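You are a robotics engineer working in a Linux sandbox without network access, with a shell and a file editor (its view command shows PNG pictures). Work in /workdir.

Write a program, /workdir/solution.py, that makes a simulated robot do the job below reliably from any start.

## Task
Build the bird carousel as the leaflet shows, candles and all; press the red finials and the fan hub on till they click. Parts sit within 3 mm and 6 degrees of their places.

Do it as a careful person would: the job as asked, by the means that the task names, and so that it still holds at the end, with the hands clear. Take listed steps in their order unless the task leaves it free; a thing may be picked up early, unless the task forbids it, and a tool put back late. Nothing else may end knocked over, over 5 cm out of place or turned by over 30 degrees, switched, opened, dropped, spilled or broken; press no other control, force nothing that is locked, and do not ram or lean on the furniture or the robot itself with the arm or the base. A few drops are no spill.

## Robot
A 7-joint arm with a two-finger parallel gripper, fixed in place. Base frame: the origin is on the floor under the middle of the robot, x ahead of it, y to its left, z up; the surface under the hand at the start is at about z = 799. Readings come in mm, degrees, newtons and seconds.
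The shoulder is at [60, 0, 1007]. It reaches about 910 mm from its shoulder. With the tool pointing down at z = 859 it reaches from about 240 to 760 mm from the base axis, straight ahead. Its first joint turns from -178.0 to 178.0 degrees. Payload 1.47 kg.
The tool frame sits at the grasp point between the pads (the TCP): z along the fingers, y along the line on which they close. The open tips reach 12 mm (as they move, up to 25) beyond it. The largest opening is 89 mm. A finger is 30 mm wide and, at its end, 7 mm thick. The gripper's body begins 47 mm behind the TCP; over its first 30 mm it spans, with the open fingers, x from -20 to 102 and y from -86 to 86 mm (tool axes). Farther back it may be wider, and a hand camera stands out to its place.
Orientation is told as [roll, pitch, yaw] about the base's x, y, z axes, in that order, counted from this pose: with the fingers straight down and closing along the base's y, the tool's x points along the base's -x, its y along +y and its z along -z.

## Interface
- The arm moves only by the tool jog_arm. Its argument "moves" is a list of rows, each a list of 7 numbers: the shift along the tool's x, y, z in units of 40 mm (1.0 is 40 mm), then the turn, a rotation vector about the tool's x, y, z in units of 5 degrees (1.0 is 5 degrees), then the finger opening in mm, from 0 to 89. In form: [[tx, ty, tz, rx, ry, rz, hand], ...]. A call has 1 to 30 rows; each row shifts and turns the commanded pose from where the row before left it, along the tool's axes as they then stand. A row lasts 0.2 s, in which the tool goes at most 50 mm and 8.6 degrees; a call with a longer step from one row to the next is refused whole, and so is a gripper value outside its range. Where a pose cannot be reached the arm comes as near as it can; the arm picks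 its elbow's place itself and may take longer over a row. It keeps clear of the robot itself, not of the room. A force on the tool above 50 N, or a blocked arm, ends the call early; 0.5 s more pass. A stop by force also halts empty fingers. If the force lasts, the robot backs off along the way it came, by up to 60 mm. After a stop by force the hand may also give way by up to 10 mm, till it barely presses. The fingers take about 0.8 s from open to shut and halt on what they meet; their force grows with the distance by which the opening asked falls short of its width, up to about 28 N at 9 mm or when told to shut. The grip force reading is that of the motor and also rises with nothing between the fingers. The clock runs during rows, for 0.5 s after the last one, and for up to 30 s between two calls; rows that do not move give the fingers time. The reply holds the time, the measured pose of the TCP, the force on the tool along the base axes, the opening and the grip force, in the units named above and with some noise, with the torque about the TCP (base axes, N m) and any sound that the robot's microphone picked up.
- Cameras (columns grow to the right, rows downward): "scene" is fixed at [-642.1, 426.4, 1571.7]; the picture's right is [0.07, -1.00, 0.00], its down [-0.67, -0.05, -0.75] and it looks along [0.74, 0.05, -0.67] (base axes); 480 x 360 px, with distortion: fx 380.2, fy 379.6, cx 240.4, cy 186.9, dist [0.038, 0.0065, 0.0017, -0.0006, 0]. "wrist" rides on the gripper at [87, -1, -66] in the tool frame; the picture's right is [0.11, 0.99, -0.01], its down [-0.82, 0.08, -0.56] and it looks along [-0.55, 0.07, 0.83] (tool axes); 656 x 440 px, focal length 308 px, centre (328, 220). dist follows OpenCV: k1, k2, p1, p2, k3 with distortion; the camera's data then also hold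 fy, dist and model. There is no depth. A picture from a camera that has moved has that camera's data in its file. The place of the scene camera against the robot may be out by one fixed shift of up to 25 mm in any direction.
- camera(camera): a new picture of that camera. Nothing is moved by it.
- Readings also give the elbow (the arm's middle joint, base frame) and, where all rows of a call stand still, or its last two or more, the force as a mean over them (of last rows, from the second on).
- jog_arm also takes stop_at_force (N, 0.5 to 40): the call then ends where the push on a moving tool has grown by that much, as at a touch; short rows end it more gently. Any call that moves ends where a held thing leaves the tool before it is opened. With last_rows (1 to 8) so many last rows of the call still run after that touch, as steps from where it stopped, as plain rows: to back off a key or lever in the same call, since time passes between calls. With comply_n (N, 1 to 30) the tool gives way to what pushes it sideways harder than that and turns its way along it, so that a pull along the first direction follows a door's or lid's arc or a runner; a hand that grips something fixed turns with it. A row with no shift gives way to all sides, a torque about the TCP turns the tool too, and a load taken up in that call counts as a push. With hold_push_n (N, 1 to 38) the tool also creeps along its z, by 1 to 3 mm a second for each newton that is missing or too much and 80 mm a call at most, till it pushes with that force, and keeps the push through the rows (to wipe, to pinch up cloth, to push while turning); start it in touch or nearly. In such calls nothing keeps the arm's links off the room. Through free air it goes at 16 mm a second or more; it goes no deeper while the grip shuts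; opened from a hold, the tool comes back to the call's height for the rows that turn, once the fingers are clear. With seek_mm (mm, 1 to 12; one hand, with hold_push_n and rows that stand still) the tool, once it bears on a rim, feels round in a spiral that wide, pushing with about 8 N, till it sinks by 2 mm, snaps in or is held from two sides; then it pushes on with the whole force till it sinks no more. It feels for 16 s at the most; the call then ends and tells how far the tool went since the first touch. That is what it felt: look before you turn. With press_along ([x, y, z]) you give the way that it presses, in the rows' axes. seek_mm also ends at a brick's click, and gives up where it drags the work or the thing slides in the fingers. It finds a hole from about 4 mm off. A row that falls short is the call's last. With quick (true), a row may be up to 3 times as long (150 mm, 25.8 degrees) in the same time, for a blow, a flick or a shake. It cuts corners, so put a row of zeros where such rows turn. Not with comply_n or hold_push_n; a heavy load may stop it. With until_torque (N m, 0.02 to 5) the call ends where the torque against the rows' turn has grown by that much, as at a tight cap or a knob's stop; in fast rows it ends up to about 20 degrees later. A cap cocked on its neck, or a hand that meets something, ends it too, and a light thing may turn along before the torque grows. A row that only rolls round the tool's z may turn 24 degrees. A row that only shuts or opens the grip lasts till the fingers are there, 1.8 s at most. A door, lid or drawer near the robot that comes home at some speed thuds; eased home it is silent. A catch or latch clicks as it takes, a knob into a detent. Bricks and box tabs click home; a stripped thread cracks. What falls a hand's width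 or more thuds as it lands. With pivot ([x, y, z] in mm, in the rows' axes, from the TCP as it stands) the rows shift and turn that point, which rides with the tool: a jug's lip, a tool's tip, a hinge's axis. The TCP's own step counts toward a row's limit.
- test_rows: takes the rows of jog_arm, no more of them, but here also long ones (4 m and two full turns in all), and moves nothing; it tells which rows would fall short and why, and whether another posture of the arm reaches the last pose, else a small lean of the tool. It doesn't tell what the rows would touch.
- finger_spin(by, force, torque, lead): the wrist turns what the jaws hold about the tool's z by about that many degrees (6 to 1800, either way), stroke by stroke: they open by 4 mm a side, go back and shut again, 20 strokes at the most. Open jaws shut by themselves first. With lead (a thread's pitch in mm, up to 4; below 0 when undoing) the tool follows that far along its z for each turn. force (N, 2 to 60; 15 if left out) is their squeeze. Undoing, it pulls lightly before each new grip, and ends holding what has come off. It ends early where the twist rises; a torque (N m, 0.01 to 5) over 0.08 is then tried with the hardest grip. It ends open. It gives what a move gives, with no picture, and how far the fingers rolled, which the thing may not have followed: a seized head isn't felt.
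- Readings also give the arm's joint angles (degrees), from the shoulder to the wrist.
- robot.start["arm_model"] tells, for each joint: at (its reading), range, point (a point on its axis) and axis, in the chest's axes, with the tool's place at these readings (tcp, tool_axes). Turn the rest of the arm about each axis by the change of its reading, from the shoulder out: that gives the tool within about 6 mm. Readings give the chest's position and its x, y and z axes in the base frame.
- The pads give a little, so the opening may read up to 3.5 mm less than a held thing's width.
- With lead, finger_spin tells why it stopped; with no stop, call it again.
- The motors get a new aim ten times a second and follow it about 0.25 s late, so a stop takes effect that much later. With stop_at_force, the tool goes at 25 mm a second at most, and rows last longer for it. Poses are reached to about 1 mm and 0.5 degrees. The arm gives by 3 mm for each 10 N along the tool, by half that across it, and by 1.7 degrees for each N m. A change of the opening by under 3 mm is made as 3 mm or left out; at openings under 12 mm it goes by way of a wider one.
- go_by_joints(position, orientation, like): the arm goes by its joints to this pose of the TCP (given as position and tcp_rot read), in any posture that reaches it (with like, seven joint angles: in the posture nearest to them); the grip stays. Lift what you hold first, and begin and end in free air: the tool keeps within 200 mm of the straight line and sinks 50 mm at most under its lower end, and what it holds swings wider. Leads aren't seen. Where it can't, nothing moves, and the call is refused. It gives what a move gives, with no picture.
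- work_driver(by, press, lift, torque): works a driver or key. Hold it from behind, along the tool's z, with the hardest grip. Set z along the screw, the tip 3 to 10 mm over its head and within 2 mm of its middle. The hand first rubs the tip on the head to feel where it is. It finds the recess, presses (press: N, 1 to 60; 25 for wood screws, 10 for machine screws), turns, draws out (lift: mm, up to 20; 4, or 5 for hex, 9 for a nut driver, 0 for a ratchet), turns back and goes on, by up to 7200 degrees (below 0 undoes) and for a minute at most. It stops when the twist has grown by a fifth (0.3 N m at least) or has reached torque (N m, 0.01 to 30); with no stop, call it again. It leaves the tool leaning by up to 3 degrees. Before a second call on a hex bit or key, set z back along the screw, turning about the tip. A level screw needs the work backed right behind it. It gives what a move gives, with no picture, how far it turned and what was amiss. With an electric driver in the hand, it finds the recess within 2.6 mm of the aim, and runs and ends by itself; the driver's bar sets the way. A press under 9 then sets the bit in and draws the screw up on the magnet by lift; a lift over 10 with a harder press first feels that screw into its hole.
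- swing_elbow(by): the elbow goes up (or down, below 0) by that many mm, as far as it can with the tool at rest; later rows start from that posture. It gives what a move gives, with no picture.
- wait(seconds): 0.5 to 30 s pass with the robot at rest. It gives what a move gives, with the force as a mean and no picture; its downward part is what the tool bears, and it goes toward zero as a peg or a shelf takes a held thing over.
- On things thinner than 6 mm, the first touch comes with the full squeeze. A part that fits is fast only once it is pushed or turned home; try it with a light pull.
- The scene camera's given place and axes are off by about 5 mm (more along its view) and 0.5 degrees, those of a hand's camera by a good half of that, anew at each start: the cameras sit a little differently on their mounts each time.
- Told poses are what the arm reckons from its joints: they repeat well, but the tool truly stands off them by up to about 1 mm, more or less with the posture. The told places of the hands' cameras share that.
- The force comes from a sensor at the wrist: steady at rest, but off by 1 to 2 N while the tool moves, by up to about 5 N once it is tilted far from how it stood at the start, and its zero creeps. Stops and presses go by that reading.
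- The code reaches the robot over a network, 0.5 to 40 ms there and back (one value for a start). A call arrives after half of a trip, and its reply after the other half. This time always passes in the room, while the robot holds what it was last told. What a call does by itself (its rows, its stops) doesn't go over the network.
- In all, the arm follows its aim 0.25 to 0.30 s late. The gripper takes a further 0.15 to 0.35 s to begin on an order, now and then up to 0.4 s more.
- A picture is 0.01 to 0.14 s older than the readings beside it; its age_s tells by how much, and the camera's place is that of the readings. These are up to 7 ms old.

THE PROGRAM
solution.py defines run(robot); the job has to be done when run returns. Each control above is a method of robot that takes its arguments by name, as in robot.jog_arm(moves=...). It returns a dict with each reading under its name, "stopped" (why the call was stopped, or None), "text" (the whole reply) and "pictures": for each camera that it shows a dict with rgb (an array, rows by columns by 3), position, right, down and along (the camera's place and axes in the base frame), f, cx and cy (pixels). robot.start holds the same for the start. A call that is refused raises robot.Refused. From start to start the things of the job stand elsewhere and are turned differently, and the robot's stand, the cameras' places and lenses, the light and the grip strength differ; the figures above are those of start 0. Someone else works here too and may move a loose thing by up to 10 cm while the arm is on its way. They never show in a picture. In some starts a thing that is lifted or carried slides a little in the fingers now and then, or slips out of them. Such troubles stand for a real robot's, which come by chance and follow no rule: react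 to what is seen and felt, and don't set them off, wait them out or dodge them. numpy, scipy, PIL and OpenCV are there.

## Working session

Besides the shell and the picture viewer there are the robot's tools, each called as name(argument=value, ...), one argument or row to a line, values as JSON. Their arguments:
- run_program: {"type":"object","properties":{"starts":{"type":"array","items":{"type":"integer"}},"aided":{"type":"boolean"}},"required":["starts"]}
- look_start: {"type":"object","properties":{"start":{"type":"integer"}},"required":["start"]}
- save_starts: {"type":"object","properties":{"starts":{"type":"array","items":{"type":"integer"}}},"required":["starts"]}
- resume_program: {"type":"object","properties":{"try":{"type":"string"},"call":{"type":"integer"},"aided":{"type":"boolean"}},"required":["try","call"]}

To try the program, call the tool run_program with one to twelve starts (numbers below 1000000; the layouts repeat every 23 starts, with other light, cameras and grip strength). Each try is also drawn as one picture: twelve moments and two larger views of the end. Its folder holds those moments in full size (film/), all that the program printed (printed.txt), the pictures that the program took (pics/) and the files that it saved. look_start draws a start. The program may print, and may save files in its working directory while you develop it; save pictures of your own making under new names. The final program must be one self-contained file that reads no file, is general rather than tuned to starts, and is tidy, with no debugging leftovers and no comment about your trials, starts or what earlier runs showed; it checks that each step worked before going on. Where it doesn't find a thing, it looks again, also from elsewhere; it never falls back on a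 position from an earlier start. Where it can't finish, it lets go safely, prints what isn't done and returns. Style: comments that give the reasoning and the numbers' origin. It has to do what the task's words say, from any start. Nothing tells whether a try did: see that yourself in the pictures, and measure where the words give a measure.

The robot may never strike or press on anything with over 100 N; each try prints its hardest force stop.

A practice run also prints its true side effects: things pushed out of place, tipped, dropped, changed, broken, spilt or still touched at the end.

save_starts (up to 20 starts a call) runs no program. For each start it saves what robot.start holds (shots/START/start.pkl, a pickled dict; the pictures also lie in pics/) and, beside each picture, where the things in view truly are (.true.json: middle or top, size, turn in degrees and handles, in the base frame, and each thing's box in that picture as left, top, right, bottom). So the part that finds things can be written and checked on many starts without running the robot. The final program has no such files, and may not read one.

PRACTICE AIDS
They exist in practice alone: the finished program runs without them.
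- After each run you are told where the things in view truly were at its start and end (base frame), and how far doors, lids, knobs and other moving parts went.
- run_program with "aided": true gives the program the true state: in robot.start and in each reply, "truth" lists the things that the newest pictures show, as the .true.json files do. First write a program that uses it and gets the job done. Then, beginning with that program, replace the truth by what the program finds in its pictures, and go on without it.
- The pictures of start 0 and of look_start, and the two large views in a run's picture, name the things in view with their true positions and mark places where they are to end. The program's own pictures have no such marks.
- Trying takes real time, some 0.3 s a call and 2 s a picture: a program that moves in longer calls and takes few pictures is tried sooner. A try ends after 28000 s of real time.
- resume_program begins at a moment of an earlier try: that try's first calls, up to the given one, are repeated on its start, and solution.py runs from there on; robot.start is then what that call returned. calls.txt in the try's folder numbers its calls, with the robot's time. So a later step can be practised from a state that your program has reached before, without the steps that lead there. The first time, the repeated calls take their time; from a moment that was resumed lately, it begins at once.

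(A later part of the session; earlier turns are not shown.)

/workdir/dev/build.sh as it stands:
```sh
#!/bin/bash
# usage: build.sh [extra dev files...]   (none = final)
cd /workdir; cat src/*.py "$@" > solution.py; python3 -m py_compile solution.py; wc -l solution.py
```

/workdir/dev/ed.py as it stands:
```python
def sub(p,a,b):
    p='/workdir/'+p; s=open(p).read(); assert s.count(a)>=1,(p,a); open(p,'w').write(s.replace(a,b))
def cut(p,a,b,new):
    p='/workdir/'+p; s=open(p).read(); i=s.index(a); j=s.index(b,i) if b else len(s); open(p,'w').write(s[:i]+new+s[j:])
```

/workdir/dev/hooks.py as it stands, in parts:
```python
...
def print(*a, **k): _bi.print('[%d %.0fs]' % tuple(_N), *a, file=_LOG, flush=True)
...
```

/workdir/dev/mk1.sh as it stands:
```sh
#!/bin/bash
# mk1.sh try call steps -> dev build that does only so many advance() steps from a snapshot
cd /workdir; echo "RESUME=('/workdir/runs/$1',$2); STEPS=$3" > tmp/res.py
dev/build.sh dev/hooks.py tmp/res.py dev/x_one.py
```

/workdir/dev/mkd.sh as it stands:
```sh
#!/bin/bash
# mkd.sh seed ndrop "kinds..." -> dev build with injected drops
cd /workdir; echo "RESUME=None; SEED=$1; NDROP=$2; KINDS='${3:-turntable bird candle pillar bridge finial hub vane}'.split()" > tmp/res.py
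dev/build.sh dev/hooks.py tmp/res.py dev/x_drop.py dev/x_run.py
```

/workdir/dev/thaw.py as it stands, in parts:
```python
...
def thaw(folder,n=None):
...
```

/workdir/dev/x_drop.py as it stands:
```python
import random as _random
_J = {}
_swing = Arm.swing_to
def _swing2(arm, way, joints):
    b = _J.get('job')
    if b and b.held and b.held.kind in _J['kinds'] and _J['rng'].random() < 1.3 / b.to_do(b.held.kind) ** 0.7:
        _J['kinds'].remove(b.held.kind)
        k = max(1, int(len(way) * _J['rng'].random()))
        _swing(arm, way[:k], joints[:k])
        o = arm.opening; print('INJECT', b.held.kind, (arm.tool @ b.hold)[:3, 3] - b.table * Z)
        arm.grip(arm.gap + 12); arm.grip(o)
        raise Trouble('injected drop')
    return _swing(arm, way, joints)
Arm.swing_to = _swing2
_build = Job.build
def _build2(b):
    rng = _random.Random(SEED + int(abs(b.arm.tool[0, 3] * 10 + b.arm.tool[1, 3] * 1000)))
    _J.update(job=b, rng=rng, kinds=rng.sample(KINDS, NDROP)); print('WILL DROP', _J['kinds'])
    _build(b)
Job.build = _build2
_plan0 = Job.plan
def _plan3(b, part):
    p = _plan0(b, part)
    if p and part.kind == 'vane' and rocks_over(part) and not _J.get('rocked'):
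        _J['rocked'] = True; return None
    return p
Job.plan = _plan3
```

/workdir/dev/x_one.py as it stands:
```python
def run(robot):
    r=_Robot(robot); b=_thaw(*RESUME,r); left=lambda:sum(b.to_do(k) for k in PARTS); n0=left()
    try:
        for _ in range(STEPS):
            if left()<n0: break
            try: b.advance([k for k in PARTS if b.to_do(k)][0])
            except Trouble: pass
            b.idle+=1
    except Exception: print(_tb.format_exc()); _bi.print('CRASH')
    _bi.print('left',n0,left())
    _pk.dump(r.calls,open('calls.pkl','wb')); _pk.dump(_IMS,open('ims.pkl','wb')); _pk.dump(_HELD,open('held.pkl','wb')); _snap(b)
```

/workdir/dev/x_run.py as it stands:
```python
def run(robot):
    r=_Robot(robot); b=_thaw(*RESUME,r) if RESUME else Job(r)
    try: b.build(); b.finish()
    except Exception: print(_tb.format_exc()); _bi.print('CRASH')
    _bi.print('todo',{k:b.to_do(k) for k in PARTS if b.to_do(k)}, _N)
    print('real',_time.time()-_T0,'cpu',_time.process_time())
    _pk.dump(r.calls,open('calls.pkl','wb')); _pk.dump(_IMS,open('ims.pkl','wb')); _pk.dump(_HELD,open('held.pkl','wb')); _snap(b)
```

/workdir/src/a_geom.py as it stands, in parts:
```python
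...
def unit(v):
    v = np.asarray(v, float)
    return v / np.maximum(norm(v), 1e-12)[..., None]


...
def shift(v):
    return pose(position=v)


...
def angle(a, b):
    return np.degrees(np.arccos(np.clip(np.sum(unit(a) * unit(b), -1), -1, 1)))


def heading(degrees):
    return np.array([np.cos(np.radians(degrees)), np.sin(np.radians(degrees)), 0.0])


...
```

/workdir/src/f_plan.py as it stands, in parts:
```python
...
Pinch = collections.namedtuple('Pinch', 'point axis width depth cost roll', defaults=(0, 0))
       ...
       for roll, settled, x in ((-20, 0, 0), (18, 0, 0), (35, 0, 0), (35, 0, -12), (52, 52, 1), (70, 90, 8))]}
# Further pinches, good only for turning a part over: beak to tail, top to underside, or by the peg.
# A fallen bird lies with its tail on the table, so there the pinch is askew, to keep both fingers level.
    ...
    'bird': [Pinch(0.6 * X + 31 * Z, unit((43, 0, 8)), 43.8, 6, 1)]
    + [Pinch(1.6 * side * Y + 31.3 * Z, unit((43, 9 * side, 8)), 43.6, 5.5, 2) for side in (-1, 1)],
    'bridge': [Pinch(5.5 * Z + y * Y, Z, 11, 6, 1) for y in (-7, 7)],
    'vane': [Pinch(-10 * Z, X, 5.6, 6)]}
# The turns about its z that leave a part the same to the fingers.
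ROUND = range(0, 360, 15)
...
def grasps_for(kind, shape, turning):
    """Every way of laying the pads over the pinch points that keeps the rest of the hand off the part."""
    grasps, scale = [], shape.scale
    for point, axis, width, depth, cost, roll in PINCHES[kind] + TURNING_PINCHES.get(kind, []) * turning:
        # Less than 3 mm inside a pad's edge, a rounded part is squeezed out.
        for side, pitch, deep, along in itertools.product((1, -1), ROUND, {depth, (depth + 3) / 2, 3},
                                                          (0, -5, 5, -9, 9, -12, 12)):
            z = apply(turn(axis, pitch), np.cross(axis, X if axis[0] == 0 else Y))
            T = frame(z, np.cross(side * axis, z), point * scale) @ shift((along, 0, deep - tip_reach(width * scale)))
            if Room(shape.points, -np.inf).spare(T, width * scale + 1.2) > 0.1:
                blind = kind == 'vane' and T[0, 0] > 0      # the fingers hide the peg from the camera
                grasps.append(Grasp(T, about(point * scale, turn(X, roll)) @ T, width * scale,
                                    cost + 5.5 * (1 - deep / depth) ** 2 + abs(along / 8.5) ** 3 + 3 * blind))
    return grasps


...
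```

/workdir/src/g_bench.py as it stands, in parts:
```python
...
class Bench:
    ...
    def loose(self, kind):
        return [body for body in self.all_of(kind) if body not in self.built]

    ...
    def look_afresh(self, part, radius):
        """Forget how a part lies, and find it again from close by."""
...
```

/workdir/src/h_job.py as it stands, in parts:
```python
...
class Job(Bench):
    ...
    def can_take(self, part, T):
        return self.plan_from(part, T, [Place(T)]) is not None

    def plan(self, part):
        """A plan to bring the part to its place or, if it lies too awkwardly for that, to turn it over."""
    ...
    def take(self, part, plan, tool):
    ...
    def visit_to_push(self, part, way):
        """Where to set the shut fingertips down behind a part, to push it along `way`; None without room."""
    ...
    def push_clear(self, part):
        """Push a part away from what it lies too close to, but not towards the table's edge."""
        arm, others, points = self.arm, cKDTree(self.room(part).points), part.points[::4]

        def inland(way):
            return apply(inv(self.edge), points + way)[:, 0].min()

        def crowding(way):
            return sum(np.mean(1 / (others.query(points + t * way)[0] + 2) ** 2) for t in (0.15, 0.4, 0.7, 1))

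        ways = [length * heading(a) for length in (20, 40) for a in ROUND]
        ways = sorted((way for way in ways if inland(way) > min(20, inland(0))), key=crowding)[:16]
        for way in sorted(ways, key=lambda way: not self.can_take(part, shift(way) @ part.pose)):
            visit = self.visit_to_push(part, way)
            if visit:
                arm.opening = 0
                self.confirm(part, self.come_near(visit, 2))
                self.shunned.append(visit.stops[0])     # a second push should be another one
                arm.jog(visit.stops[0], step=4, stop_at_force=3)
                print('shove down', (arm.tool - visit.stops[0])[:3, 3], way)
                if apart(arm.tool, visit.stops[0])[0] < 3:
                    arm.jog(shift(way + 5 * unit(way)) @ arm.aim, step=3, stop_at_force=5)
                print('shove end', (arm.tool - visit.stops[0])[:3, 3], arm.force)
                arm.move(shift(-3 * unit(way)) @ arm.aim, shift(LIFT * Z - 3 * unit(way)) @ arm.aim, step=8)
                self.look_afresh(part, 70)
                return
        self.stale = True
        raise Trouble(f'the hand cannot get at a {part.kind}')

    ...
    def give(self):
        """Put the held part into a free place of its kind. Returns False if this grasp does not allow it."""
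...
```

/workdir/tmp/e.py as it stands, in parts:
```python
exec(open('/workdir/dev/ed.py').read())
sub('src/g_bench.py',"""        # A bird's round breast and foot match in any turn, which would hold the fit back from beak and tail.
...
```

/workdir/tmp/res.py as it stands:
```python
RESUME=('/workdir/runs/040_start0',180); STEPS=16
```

View /workdir/tmp/m.png

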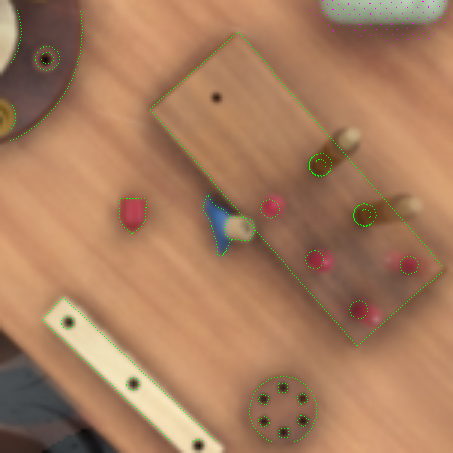

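```bash
cd /workdir && python3 - <<'E'
exec(open('dev/ed.py').read())
sub('src/f_plan.py',"""43.6, 5.5, 2) for side in (-1, 1)],
""","""43.6, 5.5, 2) for side in (-1, 1)]
    + [Pinch(5 * Z, heading(a), 15.8, 6, 4) for a in range(0, 180, 45)],
""")
sub('src/f_plan.py',"beak to tail, top to underside, or by the peg.","beak to tail, by the foot, top to underside, by the peg.")
sub('src/f_plan.py',"np.cross(axis, X if axis[0] == 0 else Y))","unit(np.cross(axis, X if abs(axis[0]) < 0.1 else Y)))")
sub('src/h_job.py',"""key=crowding)[:16]
        for way in sorted(ways, key=lambda way: not self.can_take(part, shift(way) @ part.pose)):
""","""key=crowding)
        # If the hand has no room for any of the good ways, even a nudge along or against something is a change.
        for way in sorted(ways[:16], key=lambda way: not self.can_take(part, shift(way) @ part.pose)) + ways[16:]:
""")
sub('src/h_job.py',"""                self.look_afresh(part, 70)
""","""                self.stale = crowding(way) > crowding(0 * way) / 2      # that may have pushed other things along
                self.look_afresh(part, 70)
""")
E
cat > dev/t_one.py <<'E'
exec(open('/workdir/dev/thaw.py').read())
b=thaw(sys.argv[1],int(sys.argv[2]))
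for part in b.loose(sys.argv[3]):
    t=time.time(); p=b.plan(part)
    print(part.middle,'%.0fs'%(time.time()-t),p and (p.grasp.width,p.grasp.cost,p.take.cost,p.give.cost,bool(p.give.place.seat),angle(p.take.stops[0][:3,2],-Z),angle(p.give.stops[0][:3,2],-Z)))
    if not p: print([a for a in ROUND if b.visit_to_push(part,20*heading(a))])
E
python3 dev/t_one.py 041_start0 208 bird
```

```text
[432.6  146.34 809.63] 75s (np.float64(14.722548725037221), 7.157509413800122, np.float64(6.259574350475411), np.float64(30.683958297926477), False, np.float64(40.73608105638972), np.float64(46.7130537095829))
```

```bash
cd /workdir && dev/mk1.sh 040_start0 180 18
```

```text
2280 solution.py
```

resume_program(
  try="040_start0",
  call=180,
  aided=true,
)

```text
start 0: the program ran to its end; ended at 512 s after 91 calls; force stops 0; side effects: none; picture: runs/042_start0/film.png
truly, at the start (base frame, mm): carousel turntable middle [662.0, 262.0, 869.0], turned 67.0 degrees; little blue bird middle [595.0, 49.0, 817.0], turned 48.0 degrees; little blue bird middle [497.0, -47.0, 817.0], turned -32.0 degrees; turned pillar middle [495.0, 187.0, 863.0], turned -178.0 degrees; turned pillar middle [525.0, 154.0, 863.0], turned -35.0 degrees; bridge bar middle [371.0, 41.0, 804.0], turned -43.0 degrees; fan vane middle [22.0, 454.0, 819.0], turned 138.0 degrees; fan vane middle [67.0, 504.0, 819.0], turned 138.0 degrees; fan vane middle [112.0, 554.0, 819.0], turned 138.0 degrees; fan vane middle [77.0, 362.0, 814.0], turned 0.0 degrees; fan vane middle [146.0, 434.0, 819.0], turned -42.0 degrees; fan vane middle [223.0, 432.0, 805.0], turned 61.0 degrees; little red candle middle [462.0, 158.0, 830.0], turned -119.0 degrees; little red candle middle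 [492.0, 124.0, 830.0], turned 21.0 degrees; little red candle middle [521.0, 91.0, 830.0], turned 58.0 degrees; little red candle middle [555.0, 120.0, 830.0], turned 87.0 degrees
truly, at the end (base frame, mm): carousel turntable middle [257.0, 277.0, 887.0], turned 158.0 degrees; little blue bird middle [267.0, 302.0, 857.0], turned 161.0 degrees; little blue bird middle [247.0, 252.0, 857.0], turned -25.0 degrees; turned pillar middle [495.0, 187.0, 863.0], turned -178.0 degrees; bridge bar middle [371.0, 41.0, 804.0], turned -43.0 degrees; fan vane middle [22.0, 454.0, 819.0], turned 138.0 degrees; fan vane middle [67.0, 504.0, 819.0], turned 138.0 degrees; fan vane middle [112.0, 554.0, 819.0], turned 138.0 degrees; fan vane middle [77.0, 362.0, 814.0], turned 0.0 degrees; fan vane middle [146.0, 434.0, 819.0], turned -42.0 degrees; fan vane middle [223.0, 432.0, 805.0], turned 61.0 degrees; little red candle middle [521.0, 91.0, 830.0], turned 58.0 degrees; red finial middle [370.0, 154.0, 808.0], turned -136.0 degrees; fan hub middle [471.0, 24.0, 807.0], turned -149.0 degrees; carousel base middle [257.0, 277.0, 814.0], turned -18.0 degrees; drilled parts board middle [480.0, 171.0, 807.0], turned -48.0 degrees
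left 17 16
```

```bash
cd /workdir; dev/mkd.sh 2 3 "bird candle pillar finial finial vane vane hub" ; sed -i 's/kinds=rng.sample(KINDS, NDROP)/kinds=rng.sample(KINDS, NDROP)/' dev/x_drop.py
```

```text
2303 solution.py
```

run_program(
  starts=[1,3,4,10,11,9],
  aided=true,
)

```text
start 1: the program ran to its end; ended at 1242 s after 816 calls; force stops 0; side effects: none; picture: runs/043_start1/film.png
truly, at the start (base frame, mm): carousel turntable middle [671.0, 99.0, 889.0], turned 132.0 degrees; little blue bird middle [293.0, 238.0, 828.0], turned 157.0 degrees; little blue bird middle [620.0, 288.0, 828.0], turned 114.0 degrees; turned pillar middle [548.0, 263.0, 881.0], turned -9.0 degrees; turned pillar middle [589.0, 230.0, 881.0], turned 151.0 degrees; bridge bar middle [438.0, 103.0, 813.0], turned -43.0 degrees; fan vane middle [30.0, 494.0, 814.0], turned 96.0 degrees; fan vane middle [120.0, 564.0, 830.0], turned 149.0 degrees; fan vane middle [160.0, 631.0, 830.0], turned 149.0 degrees; fan vane middle [403.0, 482.0, 819.0], turned 121.0 degrees; fan vane middle [226.0, 502.0, 830.0], turned -31.0 degrees; fan vane middle [265.0, 569.0, 830.0], turned -31.0 degrees; little red candle middle [516.0, 223.0, 843.0], turned 126.0 degrees; little red candle middle [556.0, 190.0, 843.0], turned 75.0 degrees; little red candle middle [596.0, 157.0, 843.0], turned 47.0 degrees; little red candle middle [629.0, 197.0, 843.0], turned 16.0 degrees
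truly, at the end (base frame, mm): carousel turntable middle [671.0, 99.0, 889.0], turned 132.0 degrees; little blue bird middle [293.0, 238.0, 828.0], turned 157.0 degrees; little blue bird middle [620.0, 288.0, 828.0], turned 114.0 degrees; turned pillar middle [548.0, 263.0, 881.0], turned -9.0 degrees; turned pillar middle [589.0, 230.0, 881.0], turned 151.0 degrees; bridge bar middle [438.0, 103.0, 813.0], turned -43.0 degrees; fan vane middle [30.0, 494.0, 814.0], turned 96.0 degrees; fan vane middle [120.0, 564.0, 830.0], turned 149.0 degrees; fan vane middle [160.0, 631.0, 830.0], turned 149.0 degrees; fan vane middle [403.0, 482.0, 819.0], turned 121.0 degrees; fan vane middle [226.0, 502.0, 830.0], turned -31.0 degrees; fan vane middle [265.0, 569.0, 830.0], turned -31.0 degrees; little red candle middle [516.0, 223.0, 843.0], turned 126.0 degrees; little red candle middle [556.0, 190.0, 843.0], turned 75.0 degrees; little red candle middle [596.0, 157.0, 843.0], turned 47.0 degrees; little red candle middle [629.0, 197.0, 843.0], turned 16.0 degrees
todo {'turntable': 1, 'bird': 2, 'candle': 4, 'pillar': 2, 'bridge': 1, 'finial': 2, 'hub': 1, 'vane': 6} [816, 1242.3]

start 3: the program ran to its end; ended at 1179 s after 732 calls; force stops 0; side effects: none; picture: runs/043_start3/film.png
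truly, at the start (base frame, mm): carousel turntable middle [521.0, 258.0, 894.0], turned 28.0 degrees; little blue bird middle [391.0, 440.0, 828.0], turned 158.0 degrees; little blue bird middle [582.0, -1.0, 828.0], turned -20.0 degrees; turned pillar middle [601.0, 207.0, 881.0], turned 98.0 degrees; turned pillar middle [636.0, 169.0, 881.0], turned -34.0 degrees; bridge bar middle [424.0, 148.0, 813.0], turned -92.0 degrees; fan vane middle [229.0, 264.0, 814.0], turned -64.0 degrees; fan vane middle [140.0, 536.0, 830.0], turned 130.0 degrees; fan vane middle [200.0, 585.0, 830.0], turned 130.0 degrees; fan vane middle [158.0, 392.0, 830.0], turned -50.0 degrees; fan vane middle [218.0, 441.0, 830.0], turned -51.0 degrees; fan vane middle [278.0, 491.0, 830.0], turned -50.0 degrees; little red candle middle [563.0, 173.0, 842.0], turned 108.0 degrees; little red candle middle [598.0, 134.0, 842.0], turned 40.0 degrees; little red candle middle [632.0, 96.0, 842.0], turned 134.0 degrees; little red candle middle [671.0, 131.0, 842.0], turned 18.0 degrees
truly, at the end (base frame, mm): carousel turntable middle [342.0, 317.0, 909.0], turned 135.0 degrees; little blue bird middle [391.0, 440.0, 828.0], turned 158.0 degrees; little blue bird middle [582.0, -1.0, 828.0], turned -20.0 degrees; turned pillar middle [601.0, 207.0, 881.0], turned 98.0 degrees; turned pillar middle [636.0, 169.0, 881.0], turned -34.0 degrees; bridge bar middle [424.0, 148.0, 813.0], turned -92.0 degrees; fan vane middle [229.0, 264.0, 814.0], turned -64.0 degrees; fan vane middle [140.0, 536.0, 830.0], turned 130.0 degrees; fan vane middle [200.0, 585.0, 830.0], turned 130.0 degrees; fan vane middle [158.0, 392.0, 830.0], turned -50.0 degrees; fan vane middle [218.0, 441.0, 830.0],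 turned -51.0 degrees; fan vane middle [278.0, 491.0, 830.0], turned -50.0 degrees; little red candle middle [563.0, 173.0, 842.0], turned 108.0 degrees; little red candle middle [598.0, 134.0, 842.0], turned 40.0 degrees; little red candle middle [632.0, 96.0, 842.0], turned 134.0 degrees; little red candle middle [671.0, 131.0, 842.0], turned 18.0 degrees
todo {'bird': 2, 'candle': 4, 'pillar': 2, 'bridge': 1, 'finial': 2, 'hub': 1, 'vane': 6} [732, 1179.4]

start 4: the program ran to its end; ended at 1363 s after 803 calls; force stops 0; side effects: none; picture: runs/043_start4/film.png
truly, at the start (base frame, mm): carousel turntable middle [742.0, 261.0, 890.0], turned -107.0 degrees; little blue bird middle [668.0, 39.0, 830.0], turned 119.0 degrees; little blue bird middle [588.0, 318.0, 830.0], turned 80.0 degrees; turned pillar middle [562.0, 233.0, 882.0], turned -73.0 degrees; turned pillar middle [597.0, 195.0, 882.0], turned 122.0 degrees; bridge bar middle [469.0, 131.0, 815.0], turned -76.0 degrees; fan vane middle [22.0, 423.0, 825.0], turned -22.0 degrees; fan vane middle [105.0, 530.0, 832.0], turned 127.0 degrees; fan vane middle [129.0, 594.0, 816.0], turned 15.0 degrees; fan vane middle [255.0, 591.0, 821.0], turned 125.0 degrees; fan vane middle [334.0, 477.0, 816.0], turned 126.0 degrees; fan vane middle [240.0, 479.0, 832.0], turned -53.0 degrees; little red candle middle [524.0, 198.0, 844.0], turned 122.0 degrees; little red candle middle [559.0, 160.0, 844.0], turned -94.0 degrees; little red candle middle [594.0, 122.0, 844.0], turned -72.0 degrees; little red candle middle [632.0, 157.0, 844.0], turned -90.0 degrees
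truly, at the end (base frame, mm): carousel turntable middle [742.0, 261.0, 890.0], turned -107.0 degrees; little blue bird middle [668.0, 39.0, 830.0], turned 119.0 degrees; little blue bird middle [588.0, 318.0, 830.0], turned 80.0 degrees; turned pillar middle [562.0, 233.0, 882.0], turned -73.0 degrees; turned pillar middle [597.0, 195.0, 882.0], turned 122.0 degrees; bridge bar middle [469.0, 131.0, 815.0], turned -76.0 degrees; fan vane middle [22.0, 423.0, 825.0], turned -22.0 degrees; fan vane middle [105.0, 530.0, 832.0], turned 127.0 degrees; fan vane middle [129.0, 594.0, 816.0], turned 15.0 degrees; fan vane middle [255.0, 591.0, 821.0], turned 125.0 degrees; fan vane middle [334.0, 477.0, 816.0], turned 126.0 degrees; fan vane middle [240.0, 479.0, 832.0], turned -53.0 degrees; little red candle middle [524.0, 198.0, 844.0], turned 122.0 degrees; little red candle middle [559.0, 160.0, 844.0], turned -94.0 degrees; little red candle middle [594.0, 122.0, 844.0], turned -72.0 degrees; little red candle middle [632.0, 157.0, 844.0], turned -90.0 degrees
todo {'turntable': 1, 'bird': 2, 'candle': 4, 'pillar': 2, 'bridge': 1, 'finial': 2, 'hub': 1, 'vane': 6} [803, 1362.9]

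start 10: the program ran to its end; ended at 1337 s after 856 calls; force stops 0; side effects: none; picture: runs/043_start10/film.png
truly, at the start (base frame, mm): carousel turntable middle [489.0, 256.0, 882.0], turned -93.0 degrees; little blue bird middle [737.0, 298.0, 824.0], turned 147.0 degrees; little blue bird middle [656.0, 46.0, 824.0], turned 170.0 degrees; turned pillar middle [566.0, 220.0, 871.0], turned 44.0 degrees; turned pillar middle [601.0, 190.0, 871.0], turned -106.0 degrees; bridge bar middle [453.0, 151.0, 810.0], turned 126.0 degrees; fan vane middle [61.0, 524.0, 816.0], turned -53.0 degrees; fan vane middle [441.0, 478.0, 811.0], turned 144.0 degrees; fan vane middle [215.0, 626.0, 826.0], turned 123.0 degrees; fan vane middle [181.0, 450.0, 814.0], turned 34.0 degrees; fan vane middle [216.0, 497.0, 826.0], turned -57.0 degrees; fan vane middle [309.0, 538.0, 811.0], turned -146.0 degrees; little red candle middle [536.0, 185.0, 837.0], turned -75.0 degrees; little red candle middle [570.0, 155.0, 837.0], turned 80.0 degrees; little red candle middle [605.0, 125.0, 837.0], turned -163.0 degrees; little red candle middle [635.0, 159.0, 837.0], turned -6.0 degrees
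truly, at the end (base frame, mm): carousel turntable middle [489.0, 256.0, 882.0], turned -93.0 degrees; little blue bird middle [737.0, 298.0, 824.0], turned 147.0 degrees; little blue bird middle [656.0, 46.0, 824.0], turned 170.0 degrees; turned pillar middle [566.0, 220.0, 871.0], turned 44.0 degrees; turned pillar middle [601.0, 190.0, 871.0], turned -106.0 degrees; bridge bar middle [453.0, 151.0, 810.0], turned 126.0 degrees; fan vane middle [61.0, 524.0, 816.0], turned -53.0 degrees; fan vane middle [441.0, 478.0, 811.0], turned 144.0 degrees; fan vane middle [215.0, 626.0, 826.0], turned 123.0 degrees; fan vane middle [181.0, 450.0, 814.0], turned 34.0 degrees; fan vane middle [216.0, 497.0, 826.0], turned -57.0 degrees; fan vane middle [309.0, 538.0, 811.0], turned -146.0 degrees; little red candle middle [536.0, 185.0, 837.0], turned -75.0 degrees; little red candle middle [570.0, 155.0, 837.0], turned 80.0 degrees; little red candle middle [605.0, 125.0, 837.0], turned -163.0 degrees; little red candle middle [635.0, 159.0, 837.0], turned -6.0 degrees
todo {'turntable': 1, 'bird': 2, 'candle': 4, 'pillar': 2, 'bridge': 1, 'finial': 2, 'hub': 1, 'vane': 6} [856, 1336.8]

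start 11: the program ran to its end; ended at 1128 s after 538 calls; force stops 0; side effects: none; picture: runs/043_start11/film.png
truly, at the start (base frame, mm): carousel turntable middle [572.0, 349.0, 868.0], turned 53.0 degrees; little blue bird middle [677.0, 405.0, 811.0], turned -173.0 degrees; little blue bird middle [564.0, 90.0, 811.0], turned -110.0 degrees; turned pillar middle [637.0, 296.0, 857.0], turned 69.0 degrees; turned pillar middle [663.0, 259.0, 857.0], turned 123.0 degrees; bridge bar middle [425.0, 197.0, 797.0], turned 125.0 degrees; fan vane middle [56.0, 519.0, 798.0], turned 101.0 degrees; fan vane middle [133.0, 586.0, 812.0], turned 146.0 degrees; fan vane middle [473.0, 472.0, 798.0], turned -40.0 degrees; fan vane middle [184.0, 470.0, 812.0], turned -34.0 degrees; fan vane middle [222.0, 526.0, 812.0], turned -34.0 degrees; fan vane middle [167.0, 646.0, 807.0], turned -111.0 degrees; little red candle middle [600.0, 270.0, 823.0], turned -77.0 degrees; little red candle middle [626.0, 233.0, 823.0], turned -37.0 degrees; little red candle middle [652.0, 195.0, 823.0], turned -76.0 degrees; little red candle middle [689.0, 221.0, 823.0], turned -81.0 degrees
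truly, at the end (base frame, mm): carousel turntable middle [572.0, 349.0, 868.0], turned 53.0 degrees; little blue bird middle [677.0, 405.0, 811.0], turned -173.0 degrees; little blue bird middle [564.0, 90.0, 811.0], turned -110.0 degrees; turned pillar middle [637.0, 296.0, 857.0], turned 69.0 degrees; turned pillar middle [663.0, 259.0, 857.0], turned 123.0 degrees; bridge bar middle [425.0, 197.0, 797.0], turned 125.0 degrees; fan vane middle [56.0, 519.0, 798.0], turned 101.0 degrees; fan vane middle [133.0, 586.0, 812.0], turned 146.0 degrees; fan vane middle [473.0, 472.0, 798.0], turned -40.0 degrees; fan vane middle [184.0, 470.0, 812.0], turned -34.0 degrees; fan vane middle [222.0, 526.0, 812.0], turned -34.0 degrees; fan vane middle [167.0, 646.0, 807.0], turned -111.0 degrees; little red candle middle [600.0, 270.0, 823.0], turned -77.0 degrees; little red candle middle [626.0, 233.0, 823.0], turned -37.0 degrees; little red candle middle [652.0, 195.0, 823.0], turned -76.0 degrees; little red candle middle [689.0, 221.0, 823.0], turned -81.0 degrees
todo {'turntable': 1, 'bird': 2, 'candle': 4, 'pillar': 2, 'bridge': 1, 'finial': 2, 'hub': 1, 'vane': 6} [538, 1127.9]

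start 9: the program ran to its end; ended at 1248 s after 803 calls; force stops 0; side effects: none; picture: runs/043_start9/film.png
truly, at the start (base frame, mm): carousel turntable middle [745.0, 125.0, 881.0], turned -122.0 degrees; little blue bird middle [646.0, 349.0, 826.0], turned -143.0 degrees; little blue bird middle [522.0, 29.0, 826.0], turned 70.0 degrees; turned pillar middle [567.0, 260.0, 874.0], turned -97.0 degrees; turned pillar middle [594.0, 220.0, 874.0], turned 5.0 degrees; bridge bar middle [482.0, 166.0, 812.0], turned -64.0 degrees; fan vane middle [117.0, 526.0, 827.0], turned 140.0 degrees; fan vane middle [273.0, 266.0, 813.0], turned -66.0 degrees; fan vane middle [213.0, 687.0, 818.0], turned -170.0 degrees; fan vane middle [301.0, 575.0, 828.0], turned 103.0 degrees; fan vane middle [249.0, 509.0, 827.0], turned -40.0 degrees; fan vane middle [118.0, 443.0, 813.0], turned 107.0 degrees; little red candle middle [528.0, 233.0, 839.0], turned 34.0 degrees; little red candle middle [554.0, 194.0, 839.0], turned 51.0 degrees; little red candle middle [581.0, 154.0, 839.0], turned 135.0 degrees; little red candle middle [620.0, 181.0, 839.0], turned -127.0 degrees
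truly, at the end (base frame, mm): carousel turntable middle [745.0, 125.0, 881.0], turned -122.0 degrees; little blue bird middle [646.0, 349.0, 826.0], turned -143.0 degrees; turned pillar middle [594.0, 220.0, 874.0], turned 5.0 degrees; bridge bar middle [482.0, 166.0, 812.0], turned -64.0 degrees; fan vane middle [273.0, 266.0, 813.0], turned -66.0 degrees; little red candle middle [528.0, 233.0, 839.0], turned 34.0 degrees; little red candle middle [554.0, 194.0, 839.0], turned 51.0 degrees; little red candle middle [581.0, 154.0, 839.0], turned 135.0 degrees; little red candle middle [620.0, 181.0, 839.0], turned -127.0 degrees; red finial middle [559.0, -23.0, 816.0], turned -145.0 degrees; red finial middle [590.0, 68.0, 816.0], turned -19.0 degrees; fan hub middle [614.0, -42.0, 815.0], turned -67.0 degrees
todo {'turntable': 1, 'bird': 2, 'candle': 4, 'pillar': 2, 'bridge': 1, 'finial': 2, 'hub': 1, 'vane': 6} [803, 1248.1]
```

```bash
cd /workdir && ls runs | tail -8 && cat dev/ev.sh && dev/ev.sh 043_start1 | head -50; tail -20 runs/043_start1/printed.txt | cut -c1-250
```

```text
041_start0
042_start0
043_start1
043_start10
043_start11
043_start3
043_start4
043_start9
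#!/bin/bash
# ev.sh run [from to] : main events
awk -F'[][ ]' -v a=${2:-0} -v b=${3:-99999} '/^\[/ && ($2>=a && $2<=b) || /Error/' /workdir/runs/$1/log.txt | grep -E "TROUBLE|Traceback|Error|INSPECT|thud|pop|SLID|shove end${P:+|$P}" | sed 's/  */ /g; s/\[ /[/g' | cut -c1-${W:-130} | uniq
[96 133s] TROUBLE a turntable was not found
[167 224s] TROUBLE a turntable was not found
[224 319s] TROUBLE a turntable was not found
[283 423s] TROUBLE a turntable was not found
[327 488s] TROUBLE the arm fell short of a pose
[359 537s] TROUBLE a turntable was not found
[462 677s] TROUBLE a turntable was not found
[519 772s] TROUBLE a turntable was not found
[585 875s] TROUBLE a turntable was not found
[648 981s] TROUBLE a turntable was not found
[705 1075s] TROUBLE a turntable was not found
[770 1173s] TROUBLE a turntable was not found
[814 1239s] TROUBLE the arm fell short of a pose
todo {'turntable': 1, 'bird': 2, 'candle': 4, 'pillar': 2, 'bridge': 1, 'finial': 2, 'hub': 1, 'vane': 6} [816, 1242.3]
```

```bash
cd /workdir && diff runs/039_start7/solution.py runs/043_start1/solution.py | cut -c1-200
```

```text
752,753c752,757
<     def __init__(self, views, middle, radius):
<         self.views, self.middle, self.radius, self.charts = views, middle, radius, {}
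---
>     def __init__(self, views, middle, radius, edge=None):
>         self.views, self.middle, self.radius, self.edge, self.charts = views, middle, radius, edge, {}
> 
>     def covers(self, places):
>         """Which places lie in the patch, and not beyond the table's edge if that is known."""
>         return (norm(places - self.middle) < self.radius) & (self.edge is None or apply(inv(self.edge), places)[..., 0] > -10)
770c774
<     patch = norm(flat.places(*np.indices(flat.size)) - middle) < atlas.radius
---
>     patch = atlas.covers(flat.places(*np.indices(flat.size)))
815,816c819
<     # Among so many guesses, chance matches come out better by about this much.
<     return [(score - 0.08, body) for score, body in sorted(found, key=lambda pair: -pair[0])[:1]]
---
>     return sorted(found, key=lambda pair: -pair[0])[:1]
1083c1086
< # Further pinches, good only for turning a part over: beak to tail, top to underside, or by the peg.
---
> # Further pinches, good only for turning a part over: beak to tail, by the foot, top to underside, by the peg.
1087c1090,1091
<     + [Pinch(1.6 * side * Y + 31.3 * Z, unit((43, 9 * side, 8)), 43.6, 5.5, 2) for side in (-1, 1)],
---
>     + [Pinch(1.6 * side * Y + 31.3 * Z, unit((43, 9 * side, 8)), 43.6, 5.5, 2) for side in (-1, 1)]
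>     + [Pinch(5 * Z, heading(a), 15.8, 6, 4) for a in range(0, 180, 45)],
1110c1114
<             z = apply(turn(axis, pitch), np.cross(axis, X if axis[0] == 0 else Y))
---
>             z = apply(turn(axis, pitch), unit(np.cross(axis, X if abs(axis[0]) < 0.1 else Y)))
1419c1423
<         return Atlas(self.overview, self.on_table(self.kinematics.shoulder) + 380 * heading(40), 600)
---
>         return Atlas(self.overview, self.on_table(self.kinematics.shoulder) + 380 * heading(40), 600, self.edge)
1479c1483,1484
<             found = self.candidates(kind, USUAL_RESTS[kind], self.missing(kind), atlas)
---
>             rests = all_rests(kind) if self.last_seen(kind) else USUAL_RESTS[kind]
>             found = self.candidates(kind, rests, self.missing(kind), atlas)
1501a1507,1509
>     def last_seen(self, kind):
>         return [place for other, place in self.gone if other == kind]
> 
1504c1512
<         empty = [place for other, place in self.gone if other == kind]
---
>         empty = self.last_seen(kind)
1520,1521c1528
<         last = [place for other, place in self.gone if other == kind][-1:]
<         if any(self.find_near(kind, place, 120, True) for place in last):
---
>         if any(self.find_near(kind, place, 120, True) for place in self.last_seen(kind)[-1:]):
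1532,1533c1539,1541
<         views = [view for side in (0, 120, 240) for view in self.look_at(place + 60 * heading(side), distance)]
<         atlas = Atlas(views or self.overview, place, radius)
---
>         sides = 40 * self.idle + np.array([0, 120, 240])       # not the same three each time
>         views = [view for side in sides for view in self.look_at(place + 60 * heading(side), distance)]
>         atlas = Atlas(views or self.overview, place, radius, self.edge)
1536,1544c1544,1555
<             found += search_askew(kind, self.shapes[kind], atlas, self.bodies)
<         for score, body in sorted(found, key=lambda pair: -pair[0]):
<             if score > RECOGNISED:
<                 if kind == 'vane':
<                     body.pose = peg_side(body, atlas.views, self.bodies)
<                 self.bodies.append(body)
<                 self.clutter = self.clutter[cKDTree(body.points).query(self.clutter)[0] > 20]
<                 return body
<         return None
---
>             # Among so many guesses, chance matches come out better by up to 0.08; but the longer
>             # nothing else turns up, the likelier it is that the best of them is the part.
>             doubt = max(0.08 - 0.015 * max(self.idle - 2, 0), 0)
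>             found += [(score - doubt, body) for score, body in search_askew(kind, self.shapes[kind], atlas, self.bodies)]
>         score, body = max(found, key=lambda pair: pair[0], default=(0, None))
>         if score <= RECOGNISED:
>             return self.find_near(kind, body.middle, 40, fallen) if score > 0.2 and radius > 40 else None
>         if kind == 'vane':
>             body.pose = peg_side(body, atlas.views, self.bodies)
>         self.bodies.append(body)
>         self.clutter = self.clutter[cKDTree(body.points).query(self.clutter)[0] > 20]
>         return body
1576c1587
<         """Refit a body; it has to be there in the newest view too, for it may be moved at any time."""
---
>         """Refit a body; it has to be there in the newest view of its place too, for it may be moved at any time."""
1578c1589,1590
<             return fit(thing, views[-1:], self.besides(thing), [0.5] * 6, reaches=(2, 1))[1]
---
>             showing = [view for view in views if view.shows(thing.points).mean() > 0.3] or views
>             return fit(thing, showing[-1:], self.besides(thing), [0.5] * 6, reaches=(2, 1))[1]
1901,1902c1913,1915
<         ways = sorted((way for way in ways if inland(way) > min(20, inland(0))), key=crowding)[:16]
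<         for way in sorted(ways, key=lambda way: not self.can_take(part, shift(way) @ part.pose)):
---
>         ways = sorted((way for way in ways if inland(way) > min(20, inland(0))), key=crowding)
>         # If the hand has no room for any of the good ways, even a nudge along or against something is a change.
>         for way in sorted(ways[:16], key=lambda way: not self.can_take(part, shift(way) @ part.pose)) + ways[16:]:
1913a1927
>                 self.stale = crowding(way) > crowding(0 * way) / 2      # that may have pushed other things along
2114a2129
>             after_mishap = len(left) < least and self.idle > 1      # a dropped part may have jogged others
2117c2132
<                 if step in STOOD_IN and step not in left:
---
>                 if after_mishap or step in STOOD_IN and step not in left:
2254c2269
< RESUME=None; SEED=1; NDROP=3; KINDS='turntable bird candle pillar bridge finial hub vane'.split()
---
> RESUME=None; SEED=2; NDROP=3; KINDS='bird candle pillar finial finial vane vane hub'.split()
```

```bash
cd /workdir && sed 's/  */ /g' runs/043_start1/log.txt | cut -c1-220 | grep -v -E "PLAN none|ASIDE" | head -60; wc -l src/*
```

```text
[1 0s] WILL DROP ['pillar', 'finial', 'candle']
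[30 30s] calibrate 6 [329.41 368.37 801.3 ] z[0. 0. 1.] yaw 135.5 scale 1.0824 [-1.6 -1.84 0.19] [-0.19 -0.15 0.07] match 0.60
[30 30s] search turntable r600 2.4s ['0.20 [-212. 409. 878.] t22']
[30 30s] search candle r600 1.2s ['0.29 [-177. 427. 836.] t0', '0.29 [-175. 409. 836.] t0', '0.28 [-194. 397. 836.] t0', '0.26 [-154. 398. 837.] t0']
[30 30s] search pillar r600 1.2s ['0.29 [-193. 411. 875.] t0', '0.27 [-193. 356. 875.] t1']
[64 75s] calibrate 10 [328.46 368.45 807.35] z[0. 0. 1.] yaw 135.4 scale 1.0823 [-1.34 -0.82 -6.14] [-0.13 -0.32 0.07] match 0.59
[64 75s] search turntable r600 2.3s ['0.21 [-101. 390. 884.] t22']
[64 75s] search bird r600 0.8s ['0.74 [293. 238. 828.] t0', '0.16 [-195. 459. 829.] t0']
[64 75s] search candle r600 1.3s ['0.31 [-175. 409. 843.] t0', '0.31 [-177. 426. 842.] t0', '0.28 [-155. 398. 842.] t0', '0.27 [-195. 397. 842.] t0']
[64 75s] search pillar r600 1.3s ['0.31 [-150. 399. 881.] t1', '0.30 [-192. 357. 881.] t1']
[64 75s] search bridge r600 1.3s ['0.82 [438. 103. 814.] t1']
[64 75s] search finial r600 1.2s ['0.79 [524. 113. 818.] t90', '0.72 [601. -7. 818.] t90']
[64 75s] search hub r600 1.0s ['0.79 [437. 207. 818.] t0']
[64 75s] search vane r600 9.4s ['0.81 [226. 501. 830.] t0', '0.79 [ 30. 493. 815.] t39', '0.77 [120. 564. 831.] t2', '0.29 [222. 495. 817.] t78', '0.29 [-219. 413. 827.] t2', '0.26 [-198. 426. 832.] t8']
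[64 75s] SNAP
[64 75s] search turntable r600 7.6s ['0.24 [-218. 365. 852.] t108', '0.23 [-195. 422. 903.] t22', '0.22 [-244. 338. 853.] t107']
[76 115s] search turntable r40 0.6s []
[88 126s] search turntable r40 0.6s []
[96 133s] search turntable r40 0.5s []
[96 133s] TROUBLE a turntable was not found
[96 133s] Looking again: a turntable was not found.
[96 133s] SNAP
[125 161s] refit base m 0.84 d [ 0.19 -0.13 0.98] r [-0. -0. 0.05] -> [328.65 368.32 808.32] z[-0. 0. 1.] yaw 135.5
[125 161s] refit bird m 0.76 d [ 0.25 -0.12 0.05] r [-0.01 0.02 0.15] -> [293.83 237.59 807.35] z[0.01 0. 1. ] yaw 156.9
[125 161s] refit bird m 0.76 d [ 0.21 -0.23 0.05] r [ 0. 0.02 10.03] -> [293.86 237.57 807.34] z[0.01 0. 1. ] yaw 156.7
[125 161s] refit bird m 0.76 d [ 0.3 -0.01 0.06] r [-0.03 0.01 -9.75] -> [293.84 237.6 807.35] z[0.01 0. 1. ] yaw 157.0
[125 161s] refit bird m 0.76 d [ 0.14 -0.31 0.04] r [ 0.03 0.04 19.93] -> [293.87 237.57 807.33] z[0. 0. 1.] yaw 156.6
[125 161s] refit bird m 0.76 d [0.29 0.11 0.06] r [ -0.05 0. -19.63] -> [293.82 237.63 807.35] z[0.01 0. 1. ] yaw 157.1
[125 161s] refit bridge m 0.85 d [ 0.19 -0.02 -0.14] r [ 0.01 -0.02 0.04] -> [438.51 102.69 807.68] z[0.01 0.01 1. ] yaw 136.8
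[125 161s] refit finial m 0.78 d [ 0.4 -0.26 0.03] r [ 0.01 -0. -0.09] -> [514.38 103.14 817.58] z[0.73 0.68 0. ] yaw 47.8
[125 161s] refit finial m 0.73 d [0.21 0.02 0.04] r [ 0.01 0.01 -0.97] -> [605.94 -20.03 817.69] z[-0.36 0.93 0. ] yaw 108.5
[125 161s] refit hub m 0.82 d [ 0.07 -0.18 -0.06] r [-0.01 -0. -0.04] -> [436.75 206.75 808.24] z[-0. 0. 1.] yaw 36.3
[125 161s] refit hub m 0.82 d [ 0.07 -0.18 -0.06] r [-0.02 0.01 14.91] -> [436.76 206.75 808.24] z[-0. 0. 1.] yaw 36.3
[125 161s] refit hub m 0.82 d [ 0.06 -0.18 -0.07] r [ -0.01 -0.01 -14.99] -> [436.74 206.74 808.23] z[-0. 0. 1.] yaw 36.4
[125 161s] refit hub m 0.50 d [ 0.1 -0.24 -0.07] r [0.03 0.01 7.78] -> [436.78 206.7 808.23] z[-0. 0. 1.] yaw 74.1
[125 161s] refit vane m 0.88 d [ 0.47 -0.15 0.43] r [0.18 0.42 0.13] -> [191.89 521.12 828.77] z[0. 0. 1.] yaw -30.5
[125 161s] refit vane m 0.73 d [ 0.61 -0.08 0.21] r [-0.63 0.77 -0.06] -> [ 35.96 454.1 821.75] z[-0.61 0.1 0.79] yaw 96.2
[125 161s] refit vane m 0.80 d [ 0.48 -0.03 -0.13] r [ 0.13 -0.8 0.13] -> [154.89 542.92 828.24] z[0.02 0.02 1. ] yaw 149.1
[125 161s] search turntable r600 2.7s ['0.21 [-210. 405. 884.] t21']
[125 161s] search bird r600 0.7s ['0.10 [-185. 448. 828.] t0']
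[125 161s] search candle r600 1.4s ['0.29 [-157. 398. 843.] t0', '0.28 [-180. 426. 842.] t0', '0.26 [-178. 409. 842.] t0', '0.24 [-180. 365. 842.] t0']
[125 161s] search pillar r600 1.4s ['0.34 [-197. 410. 881.] t0', '0.31 [-153. 398. 881.] t1']
[125 161s] search vane r600 7.5s ['0.44 [223. 497. 816.] t82', '0.25 [-210. 446. 814.] t173', '0.25 [-185. 444. 827.] t2']
[125 161s] SNAP
[125 161s] search turntable r600 8.4s ['0.24 [-211. 405. 902.] t21', '0.23 [-212. 453. 903.] t21', '0.22 [-210. 433. 902.] t22']
[140 201s] search turntable r40 0.5s []
[145 205s] REFUSED go_by_joints it found no way there; nothing moved
[148 206s] REFUSED go_by_joints it found no way there; nothing moved
[155 214s] search turntable r40 0.6s []
[167 224s] search turntable r40 0.6s []
[167 224s] TROUBLE a turntable was not found
[167 224s] Looking again: a turntable was not found.
[167 224s] SNAP
[194 251s] refit base m 0.85 d [-0.42 0. -0.47] r [-0. -0. 0.01] -> [328.23 368.32 807.86] z[-0. 0. 1.] yaw 135.5
[194 251s] refit bird m 0.80 d [-0.7 0.18 -0.04] r [ 0.04 0.1 -0.21] -> [293.1 237.79 807.31] z[0.01 0. 1. ] yaw 156.8
[194 251s] refit bird m 0.80 d [-0.74 0.08 -0.04] r [0.06 0.1 9.75] -> [293.12 237.78 807.3 ] z[0.01 0. 1. ] yaw 156.7
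[194 251s] refit bird m 0.79 d [-0.67 0.29 -0.04] r [ 0.03 0.09 -10.09] -> [293.09 237.82 807.31] z[0.01 0. 1. ] yaw 156.9
[194 251s] refit bird m 0.79 d [-0.82 -0.01 -0.05] r [ 0.08 0.11 19.61] -> [293.11 237.77 807.3 ] z[0.01 0. 1. ] yaw 156.6
[194 251s] refit bird m 0.79 d [-0.66 0.41 -0.04] r [ 0.01 0.08 -20.01] -> [293.09 237.84 807.31] z[ 0.01 -0. 1. ] yaw 156.9
[194 251s] refit bridge m 0.86 d [-0.31 -0.1 0.22] r [-0. 0. 0.] -> [438.2 102.59 807.9 ] z[0.01 0.01 1. ] yaw 136.8
   216 src/a_geom.py
   154 src/b_kit.py
   265 src/c_vision.py
   244 src/d_find.py
   180 src/e_arm.py
   210 src/f_plan.py
   417 src/g_bench.py
   482 src/h_job.py
  2168 total
```

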